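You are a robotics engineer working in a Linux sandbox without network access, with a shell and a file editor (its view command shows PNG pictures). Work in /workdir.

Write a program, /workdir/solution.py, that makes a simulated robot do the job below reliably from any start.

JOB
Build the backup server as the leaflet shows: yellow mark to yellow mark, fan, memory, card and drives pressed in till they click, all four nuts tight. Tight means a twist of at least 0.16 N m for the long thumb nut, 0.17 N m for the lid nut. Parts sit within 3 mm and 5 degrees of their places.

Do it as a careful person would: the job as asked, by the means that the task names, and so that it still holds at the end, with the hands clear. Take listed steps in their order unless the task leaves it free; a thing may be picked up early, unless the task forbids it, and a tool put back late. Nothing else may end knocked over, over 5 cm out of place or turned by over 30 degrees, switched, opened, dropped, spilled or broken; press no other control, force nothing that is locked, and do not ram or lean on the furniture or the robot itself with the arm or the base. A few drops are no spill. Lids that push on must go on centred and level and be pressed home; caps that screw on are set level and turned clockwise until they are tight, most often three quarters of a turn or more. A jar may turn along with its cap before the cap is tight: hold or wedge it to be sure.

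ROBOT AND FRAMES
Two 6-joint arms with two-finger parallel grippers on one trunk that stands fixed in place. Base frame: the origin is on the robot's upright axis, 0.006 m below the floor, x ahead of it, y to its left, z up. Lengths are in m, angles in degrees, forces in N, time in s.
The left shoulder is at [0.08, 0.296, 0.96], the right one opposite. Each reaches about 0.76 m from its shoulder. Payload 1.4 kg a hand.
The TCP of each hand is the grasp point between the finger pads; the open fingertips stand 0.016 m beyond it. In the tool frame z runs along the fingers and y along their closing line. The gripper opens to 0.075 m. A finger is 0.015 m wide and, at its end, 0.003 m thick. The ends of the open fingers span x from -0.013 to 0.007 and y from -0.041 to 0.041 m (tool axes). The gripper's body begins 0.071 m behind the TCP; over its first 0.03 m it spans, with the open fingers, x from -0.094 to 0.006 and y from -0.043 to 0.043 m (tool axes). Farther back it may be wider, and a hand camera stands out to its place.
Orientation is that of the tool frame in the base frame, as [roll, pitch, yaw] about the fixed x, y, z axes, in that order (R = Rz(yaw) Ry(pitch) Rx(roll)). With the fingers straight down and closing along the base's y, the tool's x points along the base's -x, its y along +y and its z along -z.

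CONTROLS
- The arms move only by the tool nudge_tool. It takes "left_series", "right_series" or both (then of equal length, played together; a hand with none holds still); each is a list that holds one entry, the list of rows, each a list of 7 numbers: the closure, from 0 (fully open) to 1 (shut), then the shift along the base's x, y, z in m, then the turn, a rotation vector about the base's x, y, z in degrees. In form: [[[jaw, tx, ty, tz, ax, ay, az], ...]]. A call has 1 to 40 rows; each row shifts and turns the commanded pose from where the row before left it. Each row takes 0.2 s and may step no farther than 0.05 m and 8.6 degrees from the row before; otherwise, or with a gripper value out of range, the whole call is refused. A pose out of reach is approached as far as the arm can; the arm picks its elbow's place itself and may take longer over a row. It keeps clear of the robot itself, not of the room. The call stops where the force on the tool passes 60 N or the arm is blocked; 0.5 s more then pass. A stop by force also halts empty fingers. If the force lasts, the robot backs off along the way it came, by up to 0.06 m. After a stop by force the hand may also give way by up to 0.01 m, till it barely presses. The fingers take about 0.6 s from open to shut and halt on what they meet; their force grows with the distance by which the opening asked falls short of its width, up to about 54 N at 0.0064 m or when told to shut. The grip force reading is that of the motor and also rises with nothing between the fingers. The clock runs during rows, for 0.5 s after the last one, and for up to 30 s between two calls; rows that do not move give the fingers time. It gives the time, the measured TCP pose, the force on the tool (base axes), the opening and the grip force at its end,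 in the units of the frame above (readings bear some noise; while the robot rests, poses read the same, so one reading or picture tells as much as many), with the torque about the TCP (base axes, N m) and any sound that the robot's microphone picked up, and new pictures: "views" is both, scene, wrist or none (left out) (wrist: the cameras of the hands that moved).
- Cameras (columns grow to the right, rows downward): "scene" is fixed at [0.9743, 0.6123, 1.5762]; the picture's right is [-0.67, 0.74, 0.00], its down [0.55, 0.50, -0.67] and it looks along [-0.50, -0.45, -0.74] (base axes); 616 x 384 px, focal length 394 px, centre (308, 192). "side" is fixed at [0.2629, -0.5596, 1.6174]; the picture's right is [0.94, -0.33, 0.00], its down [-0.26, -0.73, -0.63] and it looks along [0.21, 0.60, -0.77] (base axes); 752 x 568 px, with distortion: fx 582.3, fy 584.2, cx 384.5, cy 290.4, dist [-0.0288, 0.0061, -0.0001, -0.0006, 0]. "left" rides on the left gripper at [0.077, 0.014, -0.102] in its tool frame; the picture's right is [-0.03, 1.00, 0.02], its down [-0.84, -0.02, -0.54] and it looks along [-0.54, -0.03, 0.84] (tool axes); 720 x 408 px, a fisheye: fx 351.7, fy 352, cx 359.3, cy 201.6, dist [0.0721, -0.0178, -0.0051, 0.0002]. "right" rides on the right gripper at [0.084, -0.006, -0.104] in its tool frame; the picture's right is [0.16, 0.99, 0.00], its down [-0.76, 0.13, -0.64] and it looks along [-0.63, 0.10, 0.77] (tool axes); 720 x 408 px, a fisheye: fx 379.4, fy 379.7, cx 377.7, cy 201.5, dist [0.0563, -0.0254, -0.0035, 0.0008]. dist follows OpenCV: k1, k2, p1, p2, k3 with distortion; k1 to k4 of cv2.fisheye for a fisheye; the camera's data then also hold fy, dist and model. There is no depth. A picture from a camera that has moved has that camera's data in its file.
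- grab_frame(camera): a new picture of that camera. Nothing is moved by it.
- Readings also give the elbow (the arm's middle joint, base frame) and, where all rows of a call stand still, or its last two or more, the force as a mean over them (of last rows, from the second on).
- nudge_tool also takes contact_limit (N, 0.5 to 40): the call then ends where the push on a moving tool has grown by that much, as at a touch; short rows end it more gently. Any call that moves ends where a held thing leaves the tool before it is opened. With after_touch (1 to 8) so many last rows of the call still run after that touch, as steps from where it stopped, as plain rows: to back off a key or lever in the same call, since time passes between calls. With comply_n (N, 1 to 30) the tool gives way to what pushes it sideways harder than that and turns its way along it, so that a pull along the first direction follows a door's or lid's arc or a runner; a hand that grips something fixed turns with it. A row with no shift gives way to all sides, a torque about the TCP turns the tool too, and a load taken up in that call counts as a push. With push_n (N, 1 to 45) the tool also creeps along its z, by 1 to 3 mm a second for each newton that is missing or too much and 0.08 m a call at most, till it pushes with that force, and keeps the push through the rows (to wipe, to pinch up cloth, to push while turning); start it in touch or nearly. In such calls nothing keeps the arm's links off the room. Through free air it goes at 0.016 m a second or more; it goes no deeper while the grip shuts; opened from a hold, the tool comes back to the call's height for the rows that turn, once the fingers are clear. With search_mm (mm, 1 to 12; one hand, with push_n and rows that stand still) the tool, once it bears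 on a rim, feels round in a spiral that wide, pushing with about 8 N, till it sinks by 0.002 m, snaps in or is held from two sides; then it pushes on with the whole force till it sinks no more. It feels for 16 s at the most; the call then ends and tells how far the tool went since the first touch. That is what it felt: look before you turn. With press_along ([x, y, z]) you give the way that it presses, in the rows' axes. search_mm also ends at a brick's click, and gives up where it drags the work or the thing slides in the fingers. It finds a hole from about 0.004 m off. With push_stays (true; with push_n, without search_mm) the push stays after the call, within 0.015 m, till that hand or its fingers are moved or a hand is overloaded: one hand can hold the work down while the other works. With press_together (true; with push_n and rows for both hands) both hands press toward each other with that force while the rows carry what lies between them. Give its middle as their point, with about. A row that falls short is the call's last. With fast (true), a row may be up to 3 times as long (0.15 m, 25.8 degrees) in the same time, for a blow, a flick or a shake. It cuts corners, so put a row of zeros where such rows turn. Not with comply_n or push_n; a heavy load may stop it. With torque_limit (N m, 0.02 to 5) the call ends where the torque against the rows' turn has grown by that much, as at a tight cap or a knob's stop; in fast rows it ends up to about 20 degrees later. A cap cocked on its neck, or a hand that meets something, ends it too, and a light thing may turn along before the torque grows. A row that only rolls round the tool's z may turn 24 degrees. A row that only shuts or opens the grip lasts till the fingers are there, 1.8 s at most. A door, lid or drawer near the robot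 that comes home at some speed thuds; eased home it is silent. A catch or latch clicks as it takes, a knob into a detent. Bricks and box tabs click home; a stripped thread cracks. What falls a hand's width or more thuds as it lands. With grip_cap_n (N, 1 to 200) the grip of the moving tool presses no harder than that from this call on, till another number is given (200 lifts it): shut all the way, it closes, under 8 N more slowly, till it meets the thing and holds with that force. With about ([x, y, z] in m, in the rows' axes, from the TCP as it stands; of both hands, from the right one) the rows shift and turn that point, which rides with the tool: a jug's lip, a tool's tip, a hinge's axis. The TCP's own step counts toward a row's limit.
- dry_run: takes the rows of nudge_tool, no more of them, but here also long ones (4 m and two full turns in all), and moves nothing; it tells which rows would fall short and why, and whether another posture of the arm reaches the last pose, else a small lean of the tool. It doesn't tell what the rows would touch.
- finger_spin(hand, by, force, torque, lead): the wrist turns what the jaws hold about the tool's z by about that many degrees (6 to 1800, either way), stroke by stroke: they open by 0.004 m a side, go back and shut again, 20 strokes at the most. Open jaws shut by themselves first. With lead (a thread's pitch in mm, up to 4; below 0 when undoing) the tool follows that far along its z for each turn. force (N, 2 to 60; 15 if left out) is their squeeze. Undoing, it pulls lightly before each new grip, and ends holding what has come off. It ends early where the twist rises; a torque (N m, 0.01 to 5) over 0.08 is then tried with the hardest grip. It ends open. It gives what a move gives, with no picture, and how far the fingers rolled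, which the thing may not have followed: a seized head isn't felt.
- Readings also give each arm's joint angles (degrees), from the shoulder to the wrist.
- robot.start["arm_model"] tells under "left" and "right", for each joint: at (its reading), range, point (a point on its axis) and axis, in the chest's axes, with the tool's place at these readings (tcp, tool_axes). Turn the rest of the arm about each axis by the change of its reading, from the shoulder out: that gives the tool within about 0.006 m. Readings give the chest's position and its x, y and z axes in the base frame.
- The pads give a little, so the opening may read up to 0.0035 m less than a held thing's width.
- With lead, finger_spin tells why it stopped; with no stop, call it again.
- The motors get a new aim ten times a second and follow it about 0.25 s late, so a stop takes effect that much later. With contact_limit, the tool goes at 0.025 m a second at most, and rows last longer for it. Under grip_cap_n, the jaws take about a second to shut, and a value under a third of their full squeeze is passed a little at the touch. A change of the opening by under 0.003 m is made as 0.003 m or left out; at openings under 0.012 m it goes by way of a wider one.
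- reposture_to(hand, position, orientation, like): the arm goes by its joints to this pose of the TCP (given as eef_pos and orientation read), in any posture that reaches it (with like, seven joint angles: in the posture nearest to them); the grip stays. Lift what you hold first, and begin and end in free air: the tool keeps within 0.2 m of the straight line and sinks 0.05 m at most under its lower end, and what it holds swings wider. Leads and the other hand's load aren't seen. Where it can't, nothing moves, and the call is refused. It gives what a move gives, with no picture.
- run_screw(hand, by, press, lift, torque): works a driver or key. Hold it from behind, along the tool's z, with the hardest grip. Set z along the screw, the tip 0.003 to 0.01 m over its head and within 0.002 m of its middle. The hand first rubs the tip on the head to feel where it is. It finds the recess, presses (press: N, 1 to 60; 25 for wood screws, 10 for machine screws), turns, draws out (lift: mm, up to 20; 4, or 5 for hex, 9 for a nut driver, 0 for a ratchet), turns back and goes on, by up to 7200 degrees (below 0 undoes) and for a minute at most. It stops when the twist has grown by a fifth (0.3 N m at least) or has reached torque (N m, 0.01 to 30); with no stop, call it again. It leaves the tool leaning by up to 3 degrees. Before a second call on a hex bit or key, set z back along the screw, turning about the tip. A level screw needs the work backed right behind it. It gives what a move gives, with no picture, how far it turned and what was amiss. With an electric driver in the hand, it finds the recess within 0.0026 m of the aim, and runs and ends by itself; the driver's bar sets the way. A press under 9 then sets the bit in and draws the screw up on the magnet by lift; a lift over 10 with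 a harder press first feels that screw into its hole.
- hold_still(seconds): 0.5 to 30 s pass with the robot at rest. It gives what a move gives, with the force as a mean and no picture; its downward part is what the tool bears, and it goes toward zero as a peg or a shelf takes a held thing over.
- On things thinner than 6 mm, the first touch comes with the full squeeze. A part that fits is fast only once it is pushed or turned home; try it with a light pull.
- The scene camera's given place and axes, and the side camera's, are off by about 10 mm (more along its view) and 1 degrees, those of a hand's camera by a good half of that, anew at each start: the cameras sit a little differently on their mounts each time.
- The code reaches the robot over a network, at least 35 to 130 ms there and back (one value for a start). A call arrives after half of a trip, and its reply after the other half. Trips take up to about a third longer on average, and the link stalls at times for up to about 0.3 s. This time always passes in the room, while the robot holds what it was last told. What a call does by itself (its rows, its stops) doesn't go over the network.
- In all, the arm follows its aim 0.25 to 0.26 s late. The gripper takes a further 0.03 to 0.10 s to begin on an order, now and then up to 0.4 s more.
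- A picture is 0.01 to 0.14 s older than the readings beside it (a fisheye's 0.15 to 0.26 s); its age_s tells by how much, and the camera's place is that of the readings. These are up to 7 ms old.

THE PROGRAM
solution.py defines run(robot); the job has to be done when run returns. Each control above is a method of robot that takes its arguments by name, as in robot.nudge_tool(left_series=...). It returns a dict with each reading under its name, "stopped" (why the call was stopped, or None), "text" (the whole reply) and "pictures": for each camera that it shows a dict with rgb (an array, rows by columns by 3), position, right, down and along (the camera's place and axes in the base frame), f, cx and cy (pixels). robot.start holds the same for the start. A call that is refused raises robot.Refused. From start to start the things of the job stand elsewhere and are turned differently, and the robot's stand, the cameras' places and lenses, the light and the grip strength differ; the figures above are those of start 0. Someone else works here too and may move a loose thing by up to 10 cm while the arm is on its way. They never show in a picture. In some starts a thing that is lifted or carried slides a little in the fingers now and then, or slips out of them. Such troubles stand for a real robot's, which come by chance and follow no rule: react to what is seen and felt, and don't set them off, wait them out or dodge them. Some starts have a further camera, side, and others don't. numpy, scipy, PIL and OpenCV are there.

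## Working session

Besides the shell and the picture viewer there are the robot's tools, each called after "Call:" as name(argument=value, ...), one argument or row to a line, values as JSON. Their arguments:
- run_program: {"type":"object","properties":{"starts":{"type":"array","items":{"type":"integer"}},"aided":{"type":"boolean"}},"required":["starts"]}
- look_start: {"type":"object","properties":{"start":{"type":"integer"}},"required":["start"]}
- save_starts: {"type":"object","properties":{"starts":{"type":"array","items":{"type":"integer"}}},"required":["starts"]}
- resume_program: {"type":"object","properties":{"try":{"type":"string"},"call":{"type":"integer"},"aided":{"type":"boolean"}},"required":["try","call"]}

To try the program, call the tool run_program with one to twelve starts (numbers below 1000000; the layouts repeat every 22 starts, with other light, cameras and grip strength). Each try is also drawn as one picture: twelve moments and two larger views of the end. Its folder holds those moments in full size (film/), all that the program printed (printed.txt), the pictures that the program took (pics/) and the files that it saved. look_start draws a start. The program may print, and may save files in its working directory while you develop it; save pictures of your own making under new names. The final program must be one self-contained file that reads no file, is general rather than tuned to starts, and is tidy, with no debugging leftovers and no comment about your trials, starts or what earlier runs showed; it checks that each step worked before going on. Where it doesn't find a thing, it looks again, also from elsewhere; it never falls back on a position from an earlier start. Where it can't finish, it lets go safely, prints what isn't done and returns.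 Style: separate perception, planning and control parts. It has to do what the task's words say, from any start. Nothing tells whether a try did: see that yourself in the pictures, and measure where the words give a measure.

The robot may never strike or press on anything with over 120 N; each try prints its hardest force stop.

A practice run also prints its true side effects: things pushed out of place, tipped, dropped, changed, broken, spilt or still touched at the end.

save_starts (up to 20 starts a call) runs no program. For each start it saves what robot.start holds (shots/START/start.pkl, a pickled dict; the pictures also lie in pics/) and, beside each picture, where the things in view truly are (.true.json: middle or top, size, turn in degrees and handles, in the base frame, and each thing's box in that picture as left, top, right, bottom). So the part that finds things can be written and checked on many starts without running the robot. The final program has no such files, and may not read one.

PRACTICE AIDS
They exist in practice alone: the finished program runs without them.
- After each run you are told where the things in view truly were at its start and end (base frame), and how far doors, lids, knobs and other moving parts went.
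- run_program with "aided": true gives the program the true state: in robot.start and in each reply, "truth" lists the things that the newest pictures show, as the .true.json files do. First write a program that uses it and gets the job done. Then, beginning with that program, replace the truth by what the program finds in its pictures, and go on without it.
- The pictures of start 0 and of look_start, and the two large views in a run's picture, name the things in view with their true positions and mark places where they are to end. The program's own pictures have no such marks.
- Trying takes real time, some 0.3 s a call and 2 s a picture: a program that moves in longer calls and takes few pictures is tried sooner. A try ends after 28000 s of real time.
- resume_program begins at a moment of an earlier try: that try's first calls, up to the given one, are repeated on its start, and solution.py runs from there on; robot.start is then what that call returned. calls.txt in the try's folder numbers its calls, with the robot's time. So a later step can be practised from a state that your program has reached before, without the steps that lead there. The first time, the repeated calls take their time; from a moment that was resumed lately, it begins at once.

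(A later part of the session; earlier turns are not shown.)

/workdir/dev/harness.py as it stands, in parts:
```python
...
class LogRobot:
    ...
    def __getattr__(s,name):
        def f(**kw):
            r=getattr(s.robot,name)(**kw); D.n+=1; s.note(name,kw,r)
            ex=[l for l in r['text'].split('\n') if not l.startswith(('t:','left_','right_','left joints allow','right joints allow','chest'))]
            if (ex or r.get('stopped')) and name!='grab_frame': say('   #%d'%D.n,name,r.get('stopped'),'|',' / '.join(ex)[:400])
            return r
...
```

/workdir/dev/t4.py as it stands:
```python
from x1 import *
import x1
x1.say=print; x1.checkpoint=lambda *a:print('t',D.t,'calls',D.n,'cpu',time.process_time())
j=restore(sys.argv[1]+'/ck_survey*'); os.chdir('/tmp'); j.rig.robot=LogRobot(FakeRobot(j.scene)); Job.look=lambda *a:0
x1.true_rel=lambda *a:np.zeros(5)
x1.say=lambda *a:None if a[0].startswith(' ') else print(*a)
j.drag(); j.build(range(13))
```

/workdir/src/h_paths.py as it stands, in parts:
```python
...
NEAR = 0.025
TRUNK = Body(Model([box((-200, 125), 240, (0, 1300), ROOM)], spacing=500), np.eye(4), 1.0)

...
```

```bash
cd /workdir/dev; sed -i 's/240, (0, 1300), ROOM/240, (0, 1050), ROOM/' ../src/h_paths.py; for s in 15 33 37; do python t4.py 008_start$s 2>&1 | grep -v '^t ' | cut -c1-160| tail -22; done
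```

```text
way [  0.53   0.01 -82.85] [  0.53   0.01 -82.85] [  0.38  -0.06 -82.85]
posts [-0.11 -0.08  0.08 10.  ] [ 0.12 -0.08  0.08 10.  ]
post width 0.01
post width 0.01
dragged [ 0. -0.  0.  0.  0.  0.] [ 0.02  0.   -0.    0.    0.    0.  ]
plan processor cost 1.0 right slant 0.0 0.0
plan heat sink cost 0.7 right slant 0.0 0.0
plan long thumb nut cost 0.6 right slant 0.0 0.0
plan long thumb nut cost 0.9 right slant 0.0 0.0
plan processor fan cost 1.9 right slant 10.0 10.0
plan memory module cost 0.7 right slant 0.0 0.0
plan memory module cost 0.6 right slant 0.0 0.0
plan network card cost 1.1 right slant 0.0 0.0
plan backup drive cost 1.2 right slant 8.0 0.0
plan backup drive cost 5.5 right slant 16.0 0.0
plan server lid cost 1.2 left slant 10.0 10.0
plan lid nut cost 3.3 right slant 10.0 10.0
plan lid nut cost 1.7 left slant 0.0 0.0
plan memory module cost 0.8 right slant 0.0 0.0
plan memory module cost 0.6 right slant 0.0 0.0
plan network card cost 1.5 right slant 10.0 10.0
SKIP backup drive no plan
plan backup drive cost 16.8 right slant 50.0 50.0
plan server lid cost 1.3 left slant 10.0 10.0
plan lid nut cost 7.4 left slant 30.0 30.0
Traceback (most recent call last):
  File "/workdir/dev/t4.py", line 7, in <module>
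    j.drag(); j.build(range(13))
              ~~~~~~~^^^^^^^^^^^
  File "/workdir/dev/x1.py", line 136, in build
    s.pick(arm,part,g,w); s.over(arm,part,seat); s.insert(arm,part,seat); checkpoint(s,'p%d'%k)
    ~~~~~~^^^^^^^^^^^^^^
  File "/workdir/dev/x1.py", line 85, in pick
    rig.travel(arm,part.pose@grasp@shift(z=-APPROACH),FULL_OPENING)
    ~~~~~~~~~~^^^^^^^^^^^^^^^^^^^^^^^^^^^^^^^^^^^^^^^^^^^^^^^^^^^^^
  File "/workdir/src/k_rig.py", line 75, in travel
    stops = route(self.scene, arm, goal, opening or 0.0)
  File "/workdir/src/h_paths.py", line 173, in route
    raise Setback(f'the {arm.name} arm finds no free way')
sol.Setback: the left arm finds no free way
way [  0.53   0.01 -82.82] [  0.53   0.01 -82.82] [  0.38  -0.06 -82.82]
posts [-0.11 -0.08  0.08 10.  ] [ 0.12 -0.08  0.08 10.  ]
post width 0.01
post width 0.01
dragged [ 0. -0.  0.  0.  0.  0.] [0.02 0.   0.   0.   0.   0.  ]
plan processor cost 1.0 right slant 0.0 0.0
plan heat sink cost 0.7 right slant 0.0 0.0
plan long thumb nut cost 0.6 right slant 0.0 0.0
plan long thumb nut cost 0.9 right slant 0.0 0.0
plan processor fan cost 1.9 right slant 10.0 10.0
plan memory module cost 0.7 right slant 0.0 0.0
plan memory module cost 0.6 right slant 0.0 0.0
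plan network card cost 1.1 right slant 0.0 0.0
plan backup drive cost 1.2 right slant 8.0 0.0
plan backup drive cost 5.6 right slant 16.0 0.0
plan server lid cost 1.2 left slant 10.0 10.0
plan lid nut cost 2.8 right slant 10.0 10.0
plan lid nut cost 1.7 left slant 0.0 0.0
```

Call:
run_program(
  starts=[33,15,37],
  aided=true,
)

```text
start 33: the program ran to its end; ended at 711 s after 353 calls; force stops 0; side effects: the hand isn't clear of sv drive0; picture: runs/009_start33/film.png
truly, at the start (base frame, m): server frame middle [0.539, -0.005, 0.801], turned -84.0 degrees; processor middle [0.417, -0.193, 0.766], turned -7.0 degrees; heat sink middle [0.557, -0.435, 0.76], turned 180.0 degrees; server lid middle [0.559, 0.246, 0.771], turned -173.0 degrees; long thumb nut middle [0.458, -0.366, 0.776], turned -62.0 degrees; long thumb nut middle [0.542, -0.348, 0.776], turned -150.0 degrees; processor fan middle [0.41, -0.434, 0.756], turned -93.0 degrees; memory module middle [0.477, -0.238, 0.772], turned -93.0 degrees; memory module middle [0.515, -0.24, 0.772], turned -93.0 degrees; network card middle [0.553, -0.241, 0.782], turned 177.0 degrees; backup drive middle [0.593, -0.245, 0.789], turned -3.0 degrees; backup drive middle [0.633, -0.247, 0.789], turned -3.0 degrees; lid nut middle [0.357, 0.135, 0.757], turned 153.0 degrees; lid nut middle [0.365, 0.268, 0.757], turned -61.0 degrees; lid board middle [0.546, 0.259, 0.752], turned -82.0 degrees; server parts board middle [0.514, -0.273, 0.762], turned -93.0 degrees
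truly, at the end (base frame, m): server frame middle [0.421, -0.041, 0.801], turned -92.0 degrees; processor middle [0.422, -0.022, 0.768], turned -92.0 degrees; heat sink middle [0.424, -0.022, 0.784], turned -92.0 degrees; server lid middle [0.559, 0.246, 0.771], turned -173.0 degrees; long thumb nut middle [0.399, -0.077, 0.768], turned -17.0 degrees; long thumb nut middle [0.424, 0.02, 0.797], turned -154.0 degrees; processor fan middle [0.427, -0.022, 0.8], turned -2.0 degrees; memory module middle [0.503, -0.026, 0.76], turned -92.0 degrees; memory module middle [0.382, -0.021, 0.769], turned -92.0 degrees; network card middle [0.421, 0.046, 0.792], turned -89.0 degrees; backup drive middle [0.594, -0.25, 0.789], turned -2.0 degrees; backup drive middle [0.634, -0.251, 0.789], turned -2.0 degrees; lid nut middle [0.357, 0.135, 0.757], turned 153.0 degrees; lid nut middle [0.365, 0.268, 0.757], turned -61.0 degrees; server parts board middle [0.516, -0.281, 0.762], turned -91.0 degrees; server leaflet middle [0.833, 0.021, 0.881], turned -97.0 degrees
truly, parts that move: door lever turns from 0 (shut) to 40 (open) degrees: -0 at the start, -0 to -0 on the way, -0 at the end
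**arguments)
  File "harness.py", line 20, in f
           ~~~~~~~~~~~~^^
Refused: row 1 steps farther than a row can; nothing moved

start 15: the program ran to its end; ended at 1262 s after 566 calls; force stops 0; side effects: none; picture: runs/009_start15/film.png
truly, at the start (base frame, m): server frame middle [0.533, 0.004, 0.797], turned -84.0 degrees; processor middle [0.4, -0.238, 0.762], turned -153.0 degrees; heat sink middle [0.353, -0.378, 0.763], turned 172.0 degrees; server lid middle [0.494, 0.282, 0.768], turned -169.0 degrees; long thumb nut middle [0.462, -0.373, 0.772], turned -149.0 degrees; long thumb nut middle [0.542, -0.378, 0.772], turned -95.0 degrees; processor fan middle [0.52, -0.452, 0.756], turned -134.0 degrees; memory module middle [0.466, -0.28, 0.768], turned -86.0 degrees; memory module middle [0.504, -0.277, 0.768], turned -86.0 degrees; network card middle [0.542, -0.273, 0.779], turned -176.0 degrees; backup drive middle [0.583, -0.271, 0.786], turned 4.0 degrees; backup drive middle [0.639, -0.244, 0.786], turned 4.0 degrees; lid nut middle [0.342, 0.081, 0.753], turned 162.0 degrees; lid nut middle [0.318, 0.31, 0.762], turned -98.0 degrees; lid board middle [0.464, 0.271, 0.749], turned -82.0 degrees; server parts board middle [0.507, -0.31, 0.758], turned -86.0 degrees
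truly, at the end (base frame, m): 
truly, parts that move: door lever turns from 0 (shut) to 40 (open) degrees: -0 at the start, -0 to -0 on the way, -0 at the end

start 37: the program ran to its end; ended at 1137 s after 572 calls; force stops 0; side effects: the hand isn't clear of sv lid; picture: runs/009_start37/film.png
truly, at the start (base frame, m): server frame middle [0.533, 0.004, 0.797], turned -84.0 degrees; processor middle [0.4, -0.238, 0.762], turned -153.0 degrees; heat sink middle [0.353, -0.378, 0.763], turned 172.0 degrees; server lid middle [0.494, 0.282, 0.768], turned -169.0 degrees; long thumb nut middle [0.462, -0.373, 0.772], turned -149.0 degrees; long thumb nut middle [0.542, -0.378, 0.772], turned -95.0 degrees; processor fan middle [0.52, -0.452, 0.756], turned -133.0 degrees; memory module middle [0.466, -0.28, 0.768], turned -86.0 degrees; memory module middle [0.504, -0.277, 0.768], turned -86.0 degrees; network card middle [0.542, -0.273, 0.779], turned -176.0 degrees; backup drive middle [0.583, -0.271, 0.786], turned 4.0 degrees; backup drive middle [0.639, -0.244, 0.786], turned 4.0 degrees; lid nut middle [0.342, 0.081, 0.753], turned 162.0 degrees; lid nut middle [0.318, 0.31, 0.762], turned -98.0 degrees; lid board middle [0.464, 0.271, 0.749], turned -82.0 degrees; server parts board middle [0.507, -0.31, 0.758], turned -86.0 degrees
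truly, at the end (base frame, m): server frame middle [0.383, -0.061, 0.797], turned -86.0 degrees; processor middle [0.381, -0.042, 0.764], turned -86.0 degrees; heat sink middle [0.382, -0.042, 0.778], turned -86.0 degrees; server lid middle [0.384, -0.06, 0.859], turned 94.0 degrees; long thumb nut middle [0.384, -0.084, 0.795], turned -147.0 degrees; long thumb nut middle [0.348, 0.027, 0.764], turned -96.0 degrees; processor fan middle [0.382, -0.042, 0.795], turned -86.0 degrees; memory module middle [0.463, -0.036, 0.757], turned -86.0 degrees; memory module middle [0.304, -0.047, 0.758], turned -86.0 degrees; network card middle [0.359, 0.009, 0.78], turned 14.0 degrees; backup drive middle [0.384, -0.13, 0.803], turned -86.0 degrees; backup drive middle [0.671, -0.24, 0.753], turned -175.0 degrees; lid nut middle [0.493, -0.18, 0.755], turned 101.0 degrees; lid nut middle [0.292, 0.048, 0.85], turned 126.0 degrees; lid board middle [0.464, 0.271, 0.749], turned -82.0 degrees; server parts board middle [0.502, -0.311, 0.758], turned -85.0 degrees
truly, parts that move: door lever turns from 0 (shut) to 40 (open) degrees: -0 at the start, -0 to -0 on the way, -0 at the end
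*arguments)
  File "harness.py", line 20, in f
           ~~~~~~~~~~~~^^
Refused: -0.0013333333333334085 is not a number from 0 to 1
```

```bash
cd /workdir; cut -c1-330 runs/009_start15/say.txt | tr -s ' ' | head -90
```

```text
scale 0.956/0.954 z 2.5 miss []
== checkpoint survey call 12 t 31.5 cpu 3
way [ 0.53 0.01 -82.87] [ 0.53 0.01 -82.87] [ 0.38 -0.06 -82.87]
posts [-0.11 -0.08 0.08 10. ] [ 0.12 -0.08 0.08 10. ]
 #16 look l frame 0.68/0.8/275 [ 1.1 5.6 0.3 -0.4 0.3 0.4]
 #18 look r frame 0.66/0.7/287 [ 0.2 -1.3 -1.4 -0. 0.1 -0.2]
post width 0.0095
post width 0.0095
dragged [ 9.89 1.35 2.35 4.1 -2.2 1.3 ] [10.45 6.92 -2.26 -0.9 3. 0.5 ]
 #31 look l frame 0.63/0.8/274 [ 8.6 0.7 -4.8 -0.6 0. 1.3]
 #33 look r frame 0.69/0.8/299 [ 9.2 1.6 -0.3 -0.2 0.3 -0. ]
 #35 look l frame 0.00/0.0/0 [0. 0. 0. 0. 0. 0.] board 0.00/0.0/0 [0. 0. 0. 0. 0. 0.]
 #37 look r frame 0.75/0.3/171 [ 0.1 1.1 -0.8 0.2 -0.1 0.3] board 0.94/0.8/215 [-0.3 -0.8 0.9 0.1 -0.1 -0.1]
== checkpoint drag call 37 t 88.6 cpu 6
plan processor cost 0.9 right slant 0.0 0.0
 #39 look r hover processor 0.99/1.0/192 [ 0.6 2.9 1.7 -0.3 0.2 -0.1]
 #43 look r near processor 1.00/1.0/192 [ 0.2 0.5 0.7 -0.1 0.1 -0.1]
 #46 look r at processor 0.85/1.0/192 [ 0.3 0.4 0.1 -0.2 -0. -0.1]
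 miss [-0.4 0.69 -0.16 -0.19 0.12 0.11]
 width 34.7/36.0 39.3
 #55 look r lifted processor 0.88/1.0/179 [-0.1 0.8 0.9 1.6 0.5 0.3]
 width 34.7
 seat cost 0.6272385093486155
 #57 look r over frame 0.61/0.5/280 [-2.3 1.8 -1.9 0.2 -0.3 0.1] processor 0.90/1.0/145 [ 0. -0.1 0.7 -1.5 -0. 0.4]
 #61 look r over frame 0.61/0.5/266 [-0.4 1.1 -0.5 0.3 0.1 0.1] processor 0.89/1.0/154 [-0.1 -0. 0.2 -0.1 0.5 0.3]
 #64 look r over frame 0.64/0.5/268 [-0.3 0.1 0.1 0.1 0.1 0.1] processor 0.84/1.0/154 [-0. -0. 0.1 -0.1 0.3 0.2]
 #66 look r ready frame 0.61/0.5/262 [-0.1 0.1 -0.3 0. 0. 0. ] processor 0.84/1.0/155 [ 0. -0. -0. -0.2 0.1 0.1]
 >> ready #66 est [-0.3 -0. 4.7 0.1 0.1 0.1] true [ 1. -0.4 8.2 0. 1. ] F [-0.4 -0.9 0.1] w 34.7
 took 1.9
 >> blind #67 est [ 0.3 0.7 0.3 0.1 -0. 0. ] true [-0. -0.4 4.1 0. 1. ] F [ 0.5 -0.3 3.2] w 34.7
 #68 look r pushed frame 0.67/0.5/272 [-0.4 -0.2 0.3 -0. 0. 0.1] processor 0.86/1.0/163 [-0. 0.2 0. 3.3 0.2 0.3]
 >> pushed #68 est [-0.1 0.8 0.7 -3.1 -0.2 0.1] true [-0. -0.4 4.1 0. 1. ] F [0.3 0.3 3.6] w 34.7
 #72 look r released frame 0.62/0.5/272 [ 0. 1.2 -0.8 0.2 0.1 0.1] processor 0.82/1.0/192 [ 2. -1.1 1.2 -0.1 -0.2 0.4]
 >> released #72 est [ 0.4 0.3 0.1 -3. -0.7 -0.3] true [-1.1 -0.3 2. 0. 0. ] F [ 0.8 0.3 -0.4] w 59.8
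== checkpoint p0 call 72 t 130.1 cpu 7
plan heat sink cost 0.7 right slant 0.0 0.0
 #74 look r hover sink 0.80/1.0/194 [ 1.9 0. 1.2 0.2 0.2 -0.9]
 #77 look r near sink 0.79/1.0/190 [ 0. -0. 0.5 -0.1 -0. -0.6]
 #79 look r at sink 0.75/1.0/187 [ 1.7 0.1 0.4 0.1 0.1 -0.7]
 miss [-1.18 -0.06 -0.54 0.26 0.28 -0.03]
 width 53.2/53.8 39.9
 #88 look r lifted sink 0.82/1.0/176 [-0.2 -0.9 -0. 1.6 -0.5 -0.4]
 width 53.2
 seat cost 0.18951332557065095
 #90 look r over frame 0.55/0.3/218 [-1. 1.4 -1.9 0. -0.3 0.1] sink 0.82/1.0/174 [ 0.1 -0.6 -0.4 1.8 0.1 0.2]
 #94 look r over frame 0.65/0.3/197 [ 0.1 1. 0. -0. -0. -0. ] sink 0.79/1.0/174 [ 0.1 -0.1 -0.1 0.2 0.1 0.1]
 #97 look r over frame 0.66/0.3/201 [-0.1 -0.1 -0.5 0.1 -0. 0. ] sink 0.79/1.0/172 [ 0.1 -0.1 -0.1 0.1 0.1 0.1]
 #106 look r ready frame 0.61/0.3/198 [-0.4 0.2 -0.5 0.2 -0.1 -0. ] sink 0.78/1.0/172 [ 0.1 -0.1 -0.1 0.1 0.1 0.1]
 >> ready #106 est [ 0.3 0.6 21.2 0.2 0. 0.1] true [-2.1 -0.2 26.1 0. 4. ] F [-1. -0.1 -1.9] w 53.2
 #107 nudge_tool None | the right tool went since the first touch: [-0.0001, 0.0005, -0.0035]
 took 19.1
 >> blind #107 est [ 3.1 3.5 12.3 1.4 -3.7 0.4] true [-4. 2.1 17.7 0. 4. ] F [ 0.6 -0.4 11.1] w 53.2
 #108 look r pushed frame 0.67/0.3/217 [ 0.5 -0.6 0.5 0.1 0. -0.1] sink 0.79/1.0/169 [ 0.2 -0.3 -0.9 6.3 0.6 0.8]
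 >> pushed #108 est [ 3.5 2.9 13.4 -4.8 -3.8 0.1] true [-4. 2.1 17.7 0. 4. ] F [ 0.2 0.1 10.4] w 53.2
 #112 look r released frame 0.62/0.4/222 [-0.1 1.3 -0.5 0.2 -0.1 0.1] sink 0.93/0.9/141 [-1.5 1. -1.4 -0.4 1.8 1.7]
 >> released #112 est [-0.2 -1.6 -1.4 -5.6 -0.4 -0.2] true [-0.1 -1.4 2. 0. 0. ] F [ 0.2 0.8 -1.6] w 61.2
== checkpoint p1 call 112 t 193.5 cpu 8
plan long thumb nut cost 0.3 right slant 0.0 0.0
 #114 look r hover nut 0.97/1.0/99 [-1. -2. 0.3 -0.8 -0.4 0.3]
 #119 look r near nut 0.97/1.0/105 [-0.7 -0.8 0.5 -0.5 0.7 -1.1]
 #122 look r at nut 1.00/1.0/110 [-0.1 -0.5 0.3 -0.4 0.8 -1. ]
 miss [ 0.14 -0.39 0.27 0.05 -0.08 0. ]
 width 15.7/17.3 40.0
 #128 look r lifted nut 0.93/1.0/90 [-0.5 -0.9 1. 0.4 -0.3 -0. ]
 width 15.7
 seat cost 0.1404228563625225
 #130 look r over frame 0.57/0.6/237 [ 0. 0.2 -2. 0.1 0.1 -0. ] nut 0.82/0.9/85 [-0. -0.1 0.1 0.4 -0.3 -0.1]
 #133 look r over frame 0.54/0.6/236 [-0.8 -0.4 -1.2 0.1 -0.1 0.1] nut 0.87/0.9/96 [ 0. 0. -0.3 -0.2 -0.2 0.1]
 #137 look r over frame 0.53/0.6/231 [-0.1 -0.9 -1.1 0.1 0.1 0.2] nut 0.85/0.9/87 [ 0.1 0.1 -0.3 -0.3 -0.2 -0. ]
 #146 look r ready frame 0.55/0.6/231 [ 0.3 0.9 0.1 0. 0.1 -0. ] nut 0.88/0.9/83 [-0.1 -0. 0. -0.1 -0.2 -0.1]
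 >> ready #146 est [ 0.7 -0.2 17.4 0. -0.2 -0.2] true [ 1.2 -0.1 22.4 121. 0. ] F [-1.4 -1.4 -0.5] w 15.7
 #147 nudge_tool None | the right tool went since the first touch: [0.0003, 0.0002, 0.0]
 took 18.3
 >> blind #147 est [ 4.9 -0. 8.6 -0.3 -2.1 -0.8] true [ -0.6 3.2 14. 121. 2. ] F [0.2 1.3 9.6] w 15.7
 #148 look r pushed frame 0.63/0.6/221 [-0.4 -1.3 -0.1 -0.1 0. 0.3] nut 0.85/0.9/79 [ 0. 0.2 0.2 -0.5 -0.2 0. ]
 >> pushed #148 est [ 4. 1.2 9.1 0.2 -2.1 -0.6] true [ -0.6 3.2 14. 121. 2. ] F [0.3 0.2 8.7] w 15.7
 #149 finger_spin the arm has no room for the strokes | fingers rolled: 173.0 / strokes: 5 / stopped: the arm has no room for the strokes
 took 39.2
 >> spun #150 est [-21.6 11.5 -3.9 3.1 0.1 165.9] true [ -9. -21.3 -11.1 -79. 3. ] F [ 0.5 -0.2 -0.7] w 16.8
 #151 finger_spin the arm has no room for the strokes | fingers rolled: 3.0 / strokes: 3 / stopped: the arm has no room for the strokes
 took 22.2
 >> spun #152 est [-20.6 9.2 -3.9 4.5 -1.1 165. ] true [ -8. -21.4 -11.1 -74. 3. ] F [0.1 0.8 0.1] w 17.1
 #153 finger_spin None | fingers rolled: 3.0 / strokes: 3
 took 60.9
 >> spun #154 est [-15.8 6.1 -23.9 5.2 -0.6 164.1] true [ -5.2 -13.2 -10.1 -66. 22. ] F [0.5 0.8 0.4] w 74.9
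 #158 look r released frame 0.55/0.4/169 [-0.5 1. -1.3 0. 0.2 -0.2] nut 0.20/0.8/87 [-1.6 -1.5 2. -0.4 3.2 2.3]
 >> released #158 est [ 2.9 0.8 -1.2 0.6 0. -120.2] true [ -5.2 -13.2 -11.1 -67. 30. ] F [-0.3 -0.7 1.7] w 60.2
== checkpoint p2 call 158 t 385.3 cpu 9
plan long thumb nut cost 0.8 right slant 0.0 0.0
 #160 look r hover nut 0.93/1.0/95 [-1.7 -0.9 0.6 -0.7 -0.2 -0.4]
```

```bash
cd /workdir; for s in 15 37 33; do echo == $s; grep -E '^plan|>> (ready|pushed|released|spun)|^   #|SKIP' runs/009_start$s/say.txt | tr -s ' ' | sed 's/the [a-z]* tool went since the first touch//; s/nudge_tool None//; s/ F \[.*\]//' | cut -c1-170 | tail -n +$([ $s = 15 ] && echo 21 || echo 1) | head -$([ $s = 15 ] && echo 70 || echo 45); done
```

```text
== 15
plan long thumb nut cost 0.8 right slant 0.0 0.0
 >> ready #193 est [-0.7 0.8 15.1 0.3 0. 0. ] true [-1.3 -0.6 19.3 62. 1. ] w 16.1
 #194  | : [0.0, 0.0005, 0.0001]
 >> pushed #195 est [ 1. 4.3 10.2 2.8 -0.8 -0.1] true [-4.3 1.8 14. 62. 3. ] w 16.1
 #196 finger_spin the grip shut on nothing | fingers rolled: 0.0 / strokes: 0 / stopped: the grip shut on nothing
 >> spun #197 est [ -1.1 2.2 10.4 0.8 0.4 -23.6] true [ -71. 32.9 -31. -156. 106. ] w 0.3
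 #198 finger_spin the jaws are shut, and hold nothing | fingers rolled: 0.0 / strokes: 0 / stopped: the jaws are shut, and hold nothing
 >> spun #199 est [ -1.1 2.2 10.4 0.8 0.4 -23.6] true [ -71. 32.9 -31. -156. 106. ] w 0.3
 #200 finger_spin the jaws are shut, and hold nothing | fingers rolled: 0.0 / strokes: 0 / stopped: the jaws are shut, and hold nothing
 >> spun #201 est [ -1.1 2.2 10.4 0.8 0.4 -23.6] true [ -71. 32.9 -31. -156. 106. ] w 0.3
 >> released #205 est [ -0.2 -0. -0.4 0. 0.1 -59.9] true [ -71. 32.9 -31. -156. 106. ] w 60.2
plan processor fan cost 1.6 right slant 10.0 10.0
 >> ready #241 est [-1.7 0. 5.3 -0.1 0.1 0.1] true [-0.2 -2.4 9.1 0. 1. ] w 46.9
 #242  | : [0.0003, 0.0001, -0.0003]
 >> pushed #243 est [-2.8 1.2 1. 4.6 -0.2 0.3] true [-0.3 -3.5 5. 0. 1. ] w 46.9
 >> released #247 est [-3.4 0.9 3.1 5.3 3. 1. ] true [-0.2 -2.4 3.9 0. 5. ] w 59.8
plan memory module cost 0.8 right slant 0.0 0.0
 >> ready #277 est [-0.3 -0.7 9.5 0. -0.2 0.1] true [-0. -0.4 11.7 0. 0. ] w 5.3
 #278  | : [0.0003, 0.0003, -0.0012]
 >> pushed #279 est [ 1.6 -0.4 7.1 -0.4 -2.6 0.3] true [-0.9 1.8 9.6 0. 3. ] w 5.3
 >> released #283 est [ 1.9 1.3 -2.6 0.4 -2.2 0.9] true [ 11.2 -16.1 4.4 -7. 31. ] w 60.2
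plan memory module cost 0.6 right slant 0.0 0.0
 >> ready #314 est [ 0.1 -0.5 9.4 0. -0.1 -0. ] true [-1. 0.8 11.7 0. 0. ] w 5.3
 #315  | : [0.0001, 0.0005, -0.0024]
 >> pushed #316 est [ 0.2 -1.1 5.9 -0.1 0.7 0.8] true [0.1 0.7 8.6 0. 1. ] w 5.3
 >> released #320 est [ 0.6 -1.6 7.2 -0.3 0.6 0.8] true [ 0.4 4.9 8.6 1. 16. ] w 59.8
plan network card cost 1.2 right slant 10.0 10.0
 #334 nudge_tool stopped in row 4 (right hand): the arm was blocked (hand on something outside); the commanded pose is now the measured one | stops so far: 1 / stopped in
 #335  | stops so far: 1
 #336  | stops so far: 1
 #337  | stops so far: 1
 #338  | stops so far: 1
 #339  | stops so far: 1
 #340  | stops so far: 1
 #341  | stops so far: 1
 #342  | stops so far: 1
 #343  | stops so far: 1
 #344  | stops so far: 1
 #345  | stops so far: 1
 #346  | stops so far: 1
 #347  | stops so far: 1
 #348  | stops so far: 1
 #349  | stops so far: 1
 #350  | stops so far: 1
 #351  | stops so far: 1
 #352  | stops so far: 1
 #353  | stops so far: 1
 #354  | stops so far: 1
 #355  | stops so far: 1
 #356  | stops so far: 1
 #357  | stops so far: 1
 >> ready #357 est [ 0.3 -1.2 11.1 -0.2 -0.4 -0. ] true [355.1 59. -1.4 -87. 1. ] w 0.0
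 #358  | : [0.0001, 0.0003, 0.0] / stops so far: 1
 #359  | stops so far: 1
 >> pushed #359 est [ 0.4 -1. 9.3 -0.6 -0.4 0.4] true [355.1 59. -1.4 -87. 1. ] w 0.0
 #360  | stops so far: 1
 #361  | stops so far: 1
 #362  | stops so far: 1
 #363  | stops so far: 1
 >> released #363 est [-0.8 -2.6 10.3 -0.9 0. 0.4] true [355.1 59. -1.4 -87. 1. ] w 60.5
plan backup drive cost 1.3 right slant 8.0 0.0
 #364  | stops so far: 1
 #365  | stops so far: 1
 #366  | stops so far: 1
 #367  | stops so far: 1
 #368  | stops so far: 1
 #369  | stops so far: 1
 #370  | stops so far: 1
 #371  | stops so far: 1
 #372  | stops so far: 1
== 37
plan processor cost 1.0 right slant 0.0 0.0
 >> ready #65 est [-0.1 -0.2 4.6 0. 0.2 0.2] true [-0. -0.7 8.2 0. 0. ] w 34.7
 >> pushed #67 est [ 0.6 0.9 2.6 0.3 -0. 0.3] true [-1. 0.4 6.1 0. 0. ] w 34.7
 >> released #71 est [-0.3 -0.2 0.2 0.3 0.3 0.1] true [0.1 0.3 2. 0. 0. ] w 59.8
plan heat sink cost 0.7 right slant 0.0 0.0
 >> ready #101 est [-0.1 1.7 20.5 0.2 -0.1 -0. ] true [-1. 0.4 24. 0. 1. ] w 53.3
 #102  | : [-0.0002, 0.0001, 0.0003]
 >> pushed #103 est [ 0.4 1. 0. -0.5 -1.9 -0.5] true [-1. 0.4 3. -1. 2. ] w 53.3
 >> released #107 est [-0.9 3.6 -5.5 2.5 -4. 0.3] true [-0. -0.7 2. 0. 0. ] w 61.2
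plan long thumb nut cost 0.2 right slant 0.0 0.0
 >> ready #144 est [-0.8 -1.2 15.6 -0.2 0. -0.3] true [ 2.2 -0.8 20.3 116. 1. ] w 15.8
 #145 nudge_tool stopped in row 5 (right hand): it sank and bears again, or is held from two sides; the commanded pose is now the measured one | : [0.0, 0.0006, -0.0053] 
 >> pushed #146 est [ 0.1 0.5 4.3 -0.8 -1. -0.3] true [ 0.2 0.4 7.8 116. 0. ] w 15.8
 #147 finger_spin the arm has no room for the strokes | fingers rolled: 163.0 / strokes: 5 / stopped: the arm has no room for the strokes
 >> spun #148 est [ 1.3 -8. 0.2 0.6 -0. 170.2] true [ 0.2 0.4 7.8 -43. 0. ] w 16.7
 #149 finger_spin the grip shut on nothing | fingers rolled: 1.0 / strokes: 1 / stopped: the grip shut on nothing
 >> spun #150 est [ 0.8 -12. -4.1 0.8 0.6 169.9] true [ 0.2 0.4 7.8 -47. 0. ] w 11.9
 #151 finger_spin the grip shut on nothing | fingers rolled: 0.0 / strokes: 0 / stopped: the grip shut on nothing
 >> spun #152 est [ -0.8 -16.5 -8.9 1.2 1.4 169.6] true [ -0.9 -0.6 7.8 -49. 0. ] w 0.0
 >> released #156 est [ 0.2 0.4 4.9 -0.3 -0.1 -119.8] true [ -0.9 -0.6 7.8 -49. 0. ] w 59.9
plan long thumb nut cost 0.8 right slant 0.0 0.0
 >> ready #189 est [-1. -0.1 15.4 0.1 0. 0. ] true [-0.2 -0.8 19.3 18. 0. ] w 16.0
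 #190  | : [0.0003, 0.0001, 0.0002]
 >> pushed #191 est [ 3.3 3.4 9.6 0.7 -2.8 -0.3] true [-3. 3.6 14. 17. 3. ] w 16.0
 #192 finger_spin the grip shut on nothing | fingers rolled: 170.0 / strokes: 2 / stopped: the grip shut on nothing
 >> spun #193 est [-10.4 -4.3 9.3 -0.6 0.1 166.7] true [-24.5 -33.7 -24.7 -1. 88. ] w 0.0
 #194 finger_spin the jaws are shut, and hold nothing | fingers rolled: 0.0 / strokes: 0 / stopped: the jaws are shut, and hold nothing
 >> spun #195 est [-10.4 -4.3 9.3 -0.6 0.1 166.7] true [-24.5 -33.7 -24.7 -1. 88. ] w 0.0
 #196 finger_spin the jaws are shut, and hold nothing | fingers rolled: 0.0 / strokes: 0 / stopped: the jaws are shut, and hold nothing
 >> spun #197 est [-10.4 -4.3 9.3 -0.6 0.1 166.7] true [-24.5 -33.7 -24.7 -1. 88. ] w 0.0
 >> released #201 est [ 0.2 -0.3 -0.1 -0. 0. -20.1] true [-24.5 -33.7 -24.7 -1. 88. ] w 59.9
plan processor fan cost 1.5 right slant 10.0 10.0
 >> ready #237 est [-0.8 -0.9 7.4 -0.3 -0. -0. ] true [-0. -0.7 10.2 0. 3. ] w 47.0
 #238  | : [0.0002, -0.0001, -0.0005]
 >> pushed #239 est [ 1.1 0.2 1.4 1. -0.9 -0.1] true [-2. 1.5 2.9 0. 2. ] w 47.0
 >> released #243 est [ 1.3 -3.1 -13.7 0.4 -1. 1. ] true [-0. -0.7 3.9 0. 0. ] w 59.9
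plan memory module cost 0.8 right slant 0.0 0.0
 >> ready #279 est [ 0.3 -1. 8.7 -0.1 0.1 -0.1] true [ 4.4 2. 15.9 0. 2. ] w 5.4
 #280  | : [0.0009, 0.0003, -0.0097]
 >> pushed #281 est [ 6.2 5. -6.3 2.4 -5.1 0.4] true [1.5 6.5 2.3 0. 8. ] w 5.4
 >> released #285 est [ 7.9 4.5 -2.7 2. -18.9 0.5] true [ 1.5 5.4 1.2 0. 20. ] w 59.0
plan memory module cost 0.6 right slant 0.0 0.0
 >> ready #320 est [-0.4 -0.8 9. -0.2 0.1 0. ] true [ 2.2 1.1 11.7 0. 3. ] w 5.4
 #321 nudge_tool stopped in row 5 (right hand): it sank and bears again, or is held from two sides; the commanded pose is now the measured one | : [0.0017, -0.0006, -0.00
 >> pushed #322 est [ 2.9 3.9 -1.5 -0.9 -1.2 0.2] true [1.3 4.3 2.3 1. 4. ] w 5.4
== 33
 #17  | right hand out of reach, approached as far as the arm can: row 18 (row 18: the arm would meet the other arm; short by 0.004 m and 0.0 degrees)
 #34  | right hand out of reach, approached as far as the arm can: row 8 (row 8: the arm would meet the other arm; short by 0.004 m and 0.0 degrees)
plan processor cost 1.1 right slant 0.0 0.0
 >> ready #69 est [-0.5 0.4 4.9 0. 0.1 0.1] true [-1.1 -1.4 8.1 0. 1. ] w 34.6
 >> pushed #71 est [ 1.1 1.3 2. 0.3 -0.3 -0. ] true [-1.1 -0.3 6. -1. 0. ] w 34.6
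 >> released #75 est [ 0.4 1.2 0.1 2.6 0.3 -0.5] true [-1.1 -0.3 2.9 -1. 3. ] w 60.5
plan heat sink cost 1.8 right slant 10.0 10.0
 >> ready #102 est [-0. -0. 20.2 0. 0. 0.1] true [-0. -0.4 24. 0. 2. ] w 52.8
 #103  | : [0.0002, 0.0001, -0.0007]
 >> pushed #104 est [ 0.6 1.1 0.7 2.1 -1. -0.3] true [0. 0.7 3. 0. 2. ] w 52.8
 >> released #108 est [ -1.2 -5.9 -11.8 0.5 -0.8 -0.6] true [ 1. -0.4 3. 0. 2. ] w 61.0
plan long thumb nut cost 0.2 right slant 0.0 0.0
 >> ready #146 est [-0.3 0.1 15.8 -0.1 -0.1 0.1] true [ -0.9 -0.8 19.3 -137. 1. ] w 15.8
 #147  | : [0.0006, -0.0003, 0.0]
 >> pushed #148 est [ 3.7 2.2 11. 2. -1.5 -0.2] true [ -2.8 2.4 14.1 -136. 3. ] w 15.8
 #149 finger_spin the grip shut on nothing | fingers rolled: 190.0 / strokes: 2 / stopped: the grip shut on nothing
 >> spun #150 est [-25.1 23.1 -3.7 0.6 -0.6 151.9] true [ 14.2 -23.5 -24.9 71. 88. ] w 2.9
 #151 finger_spin the arm has no room for the strokes | fingers rolled: 3.0 / strokes: 3 / stopped: the arm has no room for the strokes
 >> spun #152 est [-23.6 22.7 -3.3 1.5 -1.9 150.6] true [ 14.2 -23.5 -24.9 72. 88. ] w 1.9
 #153 finger_spin the arm has no room for the strokes | fingers rolled: 3.0 / strokes: 3 / stopped: the arm has no room for the strokes
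 >> spun #154 est [-23.9 23.2 -3.1 2.9 -3. 150.2] true [ 14.1 -24.5 -24.9 72. 88. ] w 1.9
 >> released #158 est [ -2.7 0.1 -2.7 0.4 0.3 140.2] true [ 14.1 -24.5 -24.9 72. 88. ] w 59.8
plan long thumb nut cost 0.8 right slant 0.0 0.0
 >> ready #189 est [-0.1 0.4 16.4 -0.1 -0.1 -0. ] true [ -1.3 -0.9 18.3 178. 2. ] w 16.1
 #190  | : [0.0004, 0.0002, 0.0002]
 >> pushed #191 est [ 4.2 2.6 11.9 1.2 -4.7 -1.4] true [ -3.3 2.4 14.1 176. 6. ] w 16.1
 #192 finger_spin the grip shut on nothing | fingers rolled: 190.0 / strokes: 3 / stopped: the grip shut on nothing
 >> spun #193 est [ 5.5 -16.8 -0.4 -3.2 4.3 142.5] true [ -0.2 0.1 6.7 -15. 0. ] w 0.0
 #194 finger_spin the jaws are shut, and hold nothing | fingers rolled: 0.0 / strokes: 0 / stopped: the jaws are shut, and hold nothing
 >> spun #195 est [ 5.5 -16.8 -0.4 -3.2 4.3 142.5] true [ -0.2 0.1 6.7 -15. 0. ] w 0.0
 #196 finger_spin the jaws are shut, and hold nothing | fingers rolled: 0.0 / strokes: 0 / stopped: the jaws are shut, and hold nothing
 >> spun #197 est [ 5.5 -16.8 -0.4 -3.2 4.3 142.5] true [ -0.2 0.1 6.7 -15. 0. ] w 0.0
 >> released #201 est [ 0.2 0.1 4.1 -0.6 -0.2 -180. ] true [ -0.2 0.1 6.7 -15. 0. ] w 60.0
plan processor fan cost 0.9 right slant 0.0 0.0
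 >> ready #233 est [-0. 0.4 7.2 0.3 -0.3 -0.1] true [-1.1 -0.3 10.2 90. 2. ] w 46.6
 #234  | : [0.0004, 0.0, -0.0005]
 >> pushed #235 est [ 1.4 2.3 2.5 2.6 -0.5 -0. ] true [-2.1 0.8 4.9 91. 0. ] w 46.6
 >> released #239 est [ 1.2 3.1 1.4 5.2 -0.1 -1.1] true [-2.1 0.8 3.9 89. 5. ] w 59.5
plan memory module cost 1.2 right slant 10.0 10.0
 >> ready #274 est [ 0.2 -0.6 10.8 -0.1 -0. -0.2] true [-0. -0.3 11.7 0. 0. ] w 5.5
 #275  | : [0.0002, 0.0002, -0.0021]
 >> pushed #276 est [ 0.5 -0.1 7.7 0.5 -0.2 -0.2] true [-0. -0.3 9.6 0. 1. ] w 5.5
 >> released #280 est [ 1.1 -0.3 -15.5 -1. -0.3 0.2] true [ 0.7 20.7 -12.6 0. 103. ] w 60.0
plan memory module cost 0.7 right slant 0.0 0.0
 >> ready #303 est [-0.2 0.1 10.1 -0.3 0.1 -0.1] true [-0. -0.4 11.7 0. 0. ] w 5.5
```

```bash
cd /workdir
sed -i "s/'right joints allow','chest'))\]/'right joints allow','chest','stops so far','stopped'))]/" dev/harness.py
for s in 15 37 33; do echo == $s; grep -E '^plan|>> (ready|pushed|released|spun)|^   #|SKIP' runs/009_start$s/say.txt | tr -s ' ' | grep -v '| stops so far: [0-9]*$' | sed 's/the [a-z]* tool went since the first touch//; s/nudge_tool None//; s/ F \[.*\]//' | cut -c1-150 | tail -n +$([ $s = 15 ] && echo 53 || echo 46) | head -32; done; grep -ih -E 'click|sound|heard|thud' runs/009*/say.txt | head
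```

```text
== 15
plan backup drive cost 1.3 right slant 8.0 0.0
 >> ready #400 est [-0.5 -0.1 35.8 -0. 0.1 0. ] true [178.8 102.2 3.5 93. 0. ] w 0.0
 >> pushed #402 est [ 0.6 0.3 -38.1 0.1 -0.1 0.1] true [178.8 102.2 3.5 93. 0. ] w 0.0
 >> released #406 est [ 1.2 4.7 -38. 0.9 -0.3 -0. ] true [178.8 102.2 3.5 93. 0. ] w 59.8
plan backup drive cost 3.8 right slant 16.0 0.0
 >> ready #440 est [ 0.4 -0.2 37.1 0. -0.1 -0. ] true [148.9 102.2 3.5 93. 0. ] w 0.0
 #441  | : [0.0103, 0.0003, -0.0138] / stops so far: 1
 >> pushed #442 est [ 24.1 1.8 -25.1 0.3 -10.8 -0.3] true [148.9 102.2 3.5 93. 0. ] w 0.0
 >> released #446 est [ 23.1 6.1 -25.7 0.5 -10.8 0.1] true [148.9 102.2 3.5 93. 0. ] w 59.5
plan server lid cost 1.2 left slant 10.0 10.0
 #463 nudge_tool stopped in row 6 (left hand): the held thing left the tool; the commanded pose is now the measured one | stops so far: 1 / stopped in
 >> ready #475 est [ 0.1 0.3 18.5 -0. -0. -0. ] true [-341. 131.9 -84.4 -84. 0. ] w 0.0
 #476  | : [0.0002, 0.0002, 0.0001] / stops so far: 1
 >> pushed #477 est [ 1.4 -1.8 -40.1 -1. -0.6 0.1] true [-341. 131.9 -84.4 -84. 0. ] w 0.0
 >> released #481 est [ 7.5 -2.7 -40.4 -1.2 -1.9 0.4] true [-341. 131.9 -84.4 -84. 0. ] w 59.8
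plan lid nut cost 1.7 right slant 0.0 0.0
 >> ready #518 est [ 1.3 0.9 16.4 0. 0.1 0.3] true [ 2.4 0.2 21. -157. 1. ] w 19.9
 #519  | : [0.0003, 0.0003, 0.0002] / stops so far: 1
 >> pushed #520 est [ 3.4 0.9 7.5 -2. -4.1 -0.3] true [ 1.5 1.3 12.6 -158. 5. ] w 19.9
 #521 finger_spin the grip shut on nothing | heard: thud / stops so far: 1 / fingers rolled: 180.0 / strokes: 2 / stopped: the grip shut on nothing
 >> spun #522 est [ 1.1 2.6 4.4 -2.6 3.3 156. ] true [ 1.5 1.3 12.6 -158. 5. ] w 4.6
 #523 finger_spin the arm has no room for the strokes | stops so far: 1 / fingers rolled: 3.0 / strokes: 3 / stopped: the arm has no room for the stro
 >> spun #524 est [ 0.2 -4.8 -1.2 -1.3 3.1 151.1] true [ 1.5 1.3 12.6 -158. 5. ] w 4.6
 #525 finger_spin the grip shut on nothing | stops so far: 1 / fingers rolled: 2.0 / strokes: 2 / stopped: the grip shut on nothing
 >> spun #526 est [ -3.8 -13.2 -11.6 0.5 3.4 150.1] true [ 1.5 1.3 12.6 -158. 5. ] w 0.0
 >> released #530 est [ -0.2 0.4 0.6 0. -0. 120. ] true [ 1.5 1.3 12.6 -158. 5. ] w 59.8
plan lid nut cost 0.9 left slant 0.0 0.0
 >> ready #554 est [-0.5 -0.1 15.5 0.3 -0. -0.2] true [-265.9 43.9 -88. -13. 0. ] w 19.6
 #555  | : [0.0, 0.0001, -0.0014] / stops so far: 1
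 >> pushed #556 est [ 1.6 -2.3 0.5 -2.4 -0.8 -0.7] true [-265.9 43.9 -88. -13. 0. ] w 19.6
 #557 finger_spin the arm has no room for the strokes | stops so far: 1 / fingers rolled: 103.0 / strokes: 5 / stopped: the arm has no room for the st
 >> spun #558 est [ -6.7 -4.2 -1.8 0.2 -6.8 -118.2] true [-265.9 43.9 -88. -13. 0. ] w 22.4
== 37
 >> released #326 est [ 0.2 -0.8 -5.6 -4.1 -0.5 -0.9] true [ -0. -21.9 -12.4 0. 103. ] w 60.1
plan network card cost 1.2 right slant 10.0 10.0
 >> ready #359 est [-1. 0.1 11.5 0.3 0.1 -0. ] true [-0.2 -2. 14.3 0. 4. ] w 10.8
 #360  | : [0.0004, -0.0003, -0.0002]
 >> pushed #361 est [ 2.5 3.7 8.3 2. -0.3 0.5] true [-2.1 2.3 11.2 1. 5. ] w 10.8
 >> released #365 est [0.8 2.1 9.5 1.8 0.1 0.6] true [10.2 -2.5 7. 2. 23. ] w 59.9
plan backup drive cost 1.3 right slant 8.0 0.0
 >> ready #400 est [ 1.6 0.4 38. 0. 0. -0. ] true [-0.7 1.5 42.3 1. 1. ] w 8.3
 #401  | : [0.0002, 0.0008, -0.0023]
 >> pushed #402 est [ 8.8 4.1 30.2 1.4 -4.1 -0.7] true [-2.6 6.8 34.9 0. 4. ] w 8.3
 >> released #406 est [-4.7 0.5 11.6 2.9 -4.4 -2.2] true [ 0.4 3.5 22.3 -2. 21. ] w 59.6
plan backup drive cost 4.3 right slant 16.0 0.0
 >> ready #438 est [-0.1 -0.2 37.3 -0.2 0. -0.2] true [-29.5 3.5 22.3 -2. 21. ] w 0.0
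 #439  | : [0.0097, 0.005, -0.0101]
 >> pushed #440 est [ 21.1 10.6 -26. 6.7 -8.4 -0.4] true [-28.4 3.5 22.3 -1. 22. ] w 0.0
 >> released #444 est [ 15.1 4.9 -32.2 5.5 -7.7 -0.3] true [-34.7 3.8 22.3 -4. 21. ] w 60.1
plan server lid cost 1.2 left slant 10.0 10.0
 >> ready #477 est [ 1. -1. 19.8 -0.3 -0.1 0.1] true [ 0.1 2.1 19.4 -180. 1. ] w 13.1
 #478  | : [-0.0013, 0.002, -0.0036]
 >> pushed #479 est [ 1. -1.1 13.3 -2.9 0.5 0.4] true [ 0.1 1. 14.2 -180. 2. ] w 13.3
 >> released #483 est [ 3.1 -1. 11.8 -5. -0.2 0.8] true [ -1. 1.1 11.1 -179. 4. ] w 59.6
plan lid nut cost 3.2 right slant 10.0 10.0
 >> ready #519 est [ 0.1 -0.3 15.5 0. -0.1 -0. ] true [ 0.2 1.2 18.9 -157. 2. ] w 20.0
 #520  | : [0.0001, 0.0002, 0.0003]
 >> pushed #521 est [ 1.8 -1. 11.6 -1.2 -3.1 0.3] true [ 0.2 2.3 16.8 -156. 4. ] w 20.0
 #522 finger_spin the grip shut on nothing | heard: thud / fingers rolled: 190.0 / strokes: 2 / stopped: the grip shut on nothing
 >> spun #523 est [-35.5 -19.8 14.9 -10.7 28.7 145. ] true [ 11.6 19.5 -95.4 -172. 87. ] w 0.0
 #524 finger_spin the jaws are shut, and hold nothing | fingers rolled: 0.0 / strokes: 0 / stopped: the jaws are shut, and hold nothing
 >> spun #525 est [-35.5 -19.8 14.9 -10.7 28.7 145. ] true [ 11.6 19.5 -95.4 -172. 87. ] w 0.0
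 #526 finger_spin the jaws are shut, and hold nothing | fingers rolled: 0.0 / strokes: 0 / stopped: the jaws are shut, and hold nothing
 >> spun #527 est [-35.5 -19.8 14.9 -10.7 28.7 145. ] true [ 11.6 19.5 -95.4 -172. 87. ] w 0.0
 >> released #531 est [ 1.5 -1. 0.1 -0.6 0.1 119.9] true [ 11.6 19.5 -95.4 -172. 87. ] w 59.9
== 33
 #304  | : [0.0, 0.0009, -0.0027]
 >> pushed #305 est [-0. 1.1 5.6 0.2 0.8 0.3] true [0. 0.7 9.6 0. 1. ] w 5.5
 >> released #309 est [ 14.2 -15.2 -5.8 -3.2 -0.5 0.3] true [ 1.7 17.5 -5.2 0. 54. ] w 60.0
plan network card cost 1.9 right slant 10.0 10.0
 #310  | right hand out of reach, approached as far as the arm can: row 27 (row 27: joint 4 at its end (1 is at the shoulder); short by 0.01 m and 4.0
 >> ready #343 est [-2.9 -0.9 10.3 -0. 0.2 0.1] true [ 0.5 -2.8 11.1 0. 4. ] w 10.8
 #344  | : [0.0003, 0.0001, -0.0009]
 >> pushed #345 est [-2.4 0.1 8. 1.1 -0. 0.9] true [ 0.5 -1.8 9. 1. 4. ] w 10.8
 >> released #349 est [-1.1 -0.6 11.5 1.1 -0.1 0.9] true [11. -3.2 10.1 2. 24. ] w 60.2
plan backup drive cost 6.7 right slant 20.0 20.0
   #521 finger_spin the grip shut on nothing | heard: thud / stops so far: 1 / fingers rolled: 180.0 / strokes: 2 / stopped: the grip shut on nothing
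   #522 finger_spin the grip shut on nothing | heard: thud / fingers rolled: 190.0 / strokes: 2 / stopped: the grip shut on nothing
```

```bash
cd /workdir; grep -E '^  #(2[5-8][0-9]) look' runs/009_start37/say.txt | tr -s ' ' | cut -c1-200; python - <<'E'
import cv2,numpy as np
a=cv2.imread('runs/009_start33/o_274.jpg'); b=cv2.imread('runs/009_start37/o_279.jpg')
cv2.imwrite('v/a.png',np.vstack([a,b]))
E
```

```text
 #250 look r near module 0.84/1.0/173 [ 1.3 0. 3. -0.2 1.5 1.4]
 #253 look r at module 0.76/1.0/174 [ 0.9 1.2 2.5 -0.3 1.6 1. ]
 #262 look r lifted module 0.84/0.8/105 [ 1.7 -0.9 1.2 -1.6 1.7 1.2]
 #264 look r over frame 0.51/0.3/212 [-0.7 0.1 -1.1 -0. -0. 0.1] module 0.70/0.8/104 [ 0.1 0.5 1.5 0.6 -0. 0. ]
 #266 look r over frame 0.53/0.3/211 [-0.1 0.5 -0.7 -0. 0. -0. ] module 0.73/0.8/101 [ 0.1 0. 0.4 -0.2 0. -0. ]
 #270 look r over frame 0.52/0.3/205 [-0.2 0.4 -0.2 0.1 0.1 0. ] module 0.81/0.8/102 [ 0. 0. 0.3 -0.2 -0. -0. ]
 #279 look r ready frame 0.55/0.3/188 [ 0.3 0.9 0.1 -0. 0. -0. ] module 0.79/0.8/82 [ 0.1 -0. 0.3 -0.2 -0. -0. ]
 #281 look r pushed frame 0.51/0.2/172 [ 0.5 -1.4 1.2 0.1 0.2 0.1] module 0.91/0.8/94 [0.4 0.3 2. 2.7 0.1 0.8]
 #285 look r released frame 0.42/0.2/196 [ 2.9 2.6 -0.1 0. 0.5 0.1] module 0.84/1.0/163 [ 3.3 2.3 -3.5 2. -9.6 -8.6]
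 #287 look r hover module 0.59/0.9/144 [ 0.7 -3.4 -3.8 0.2 1.4 1.4]
```

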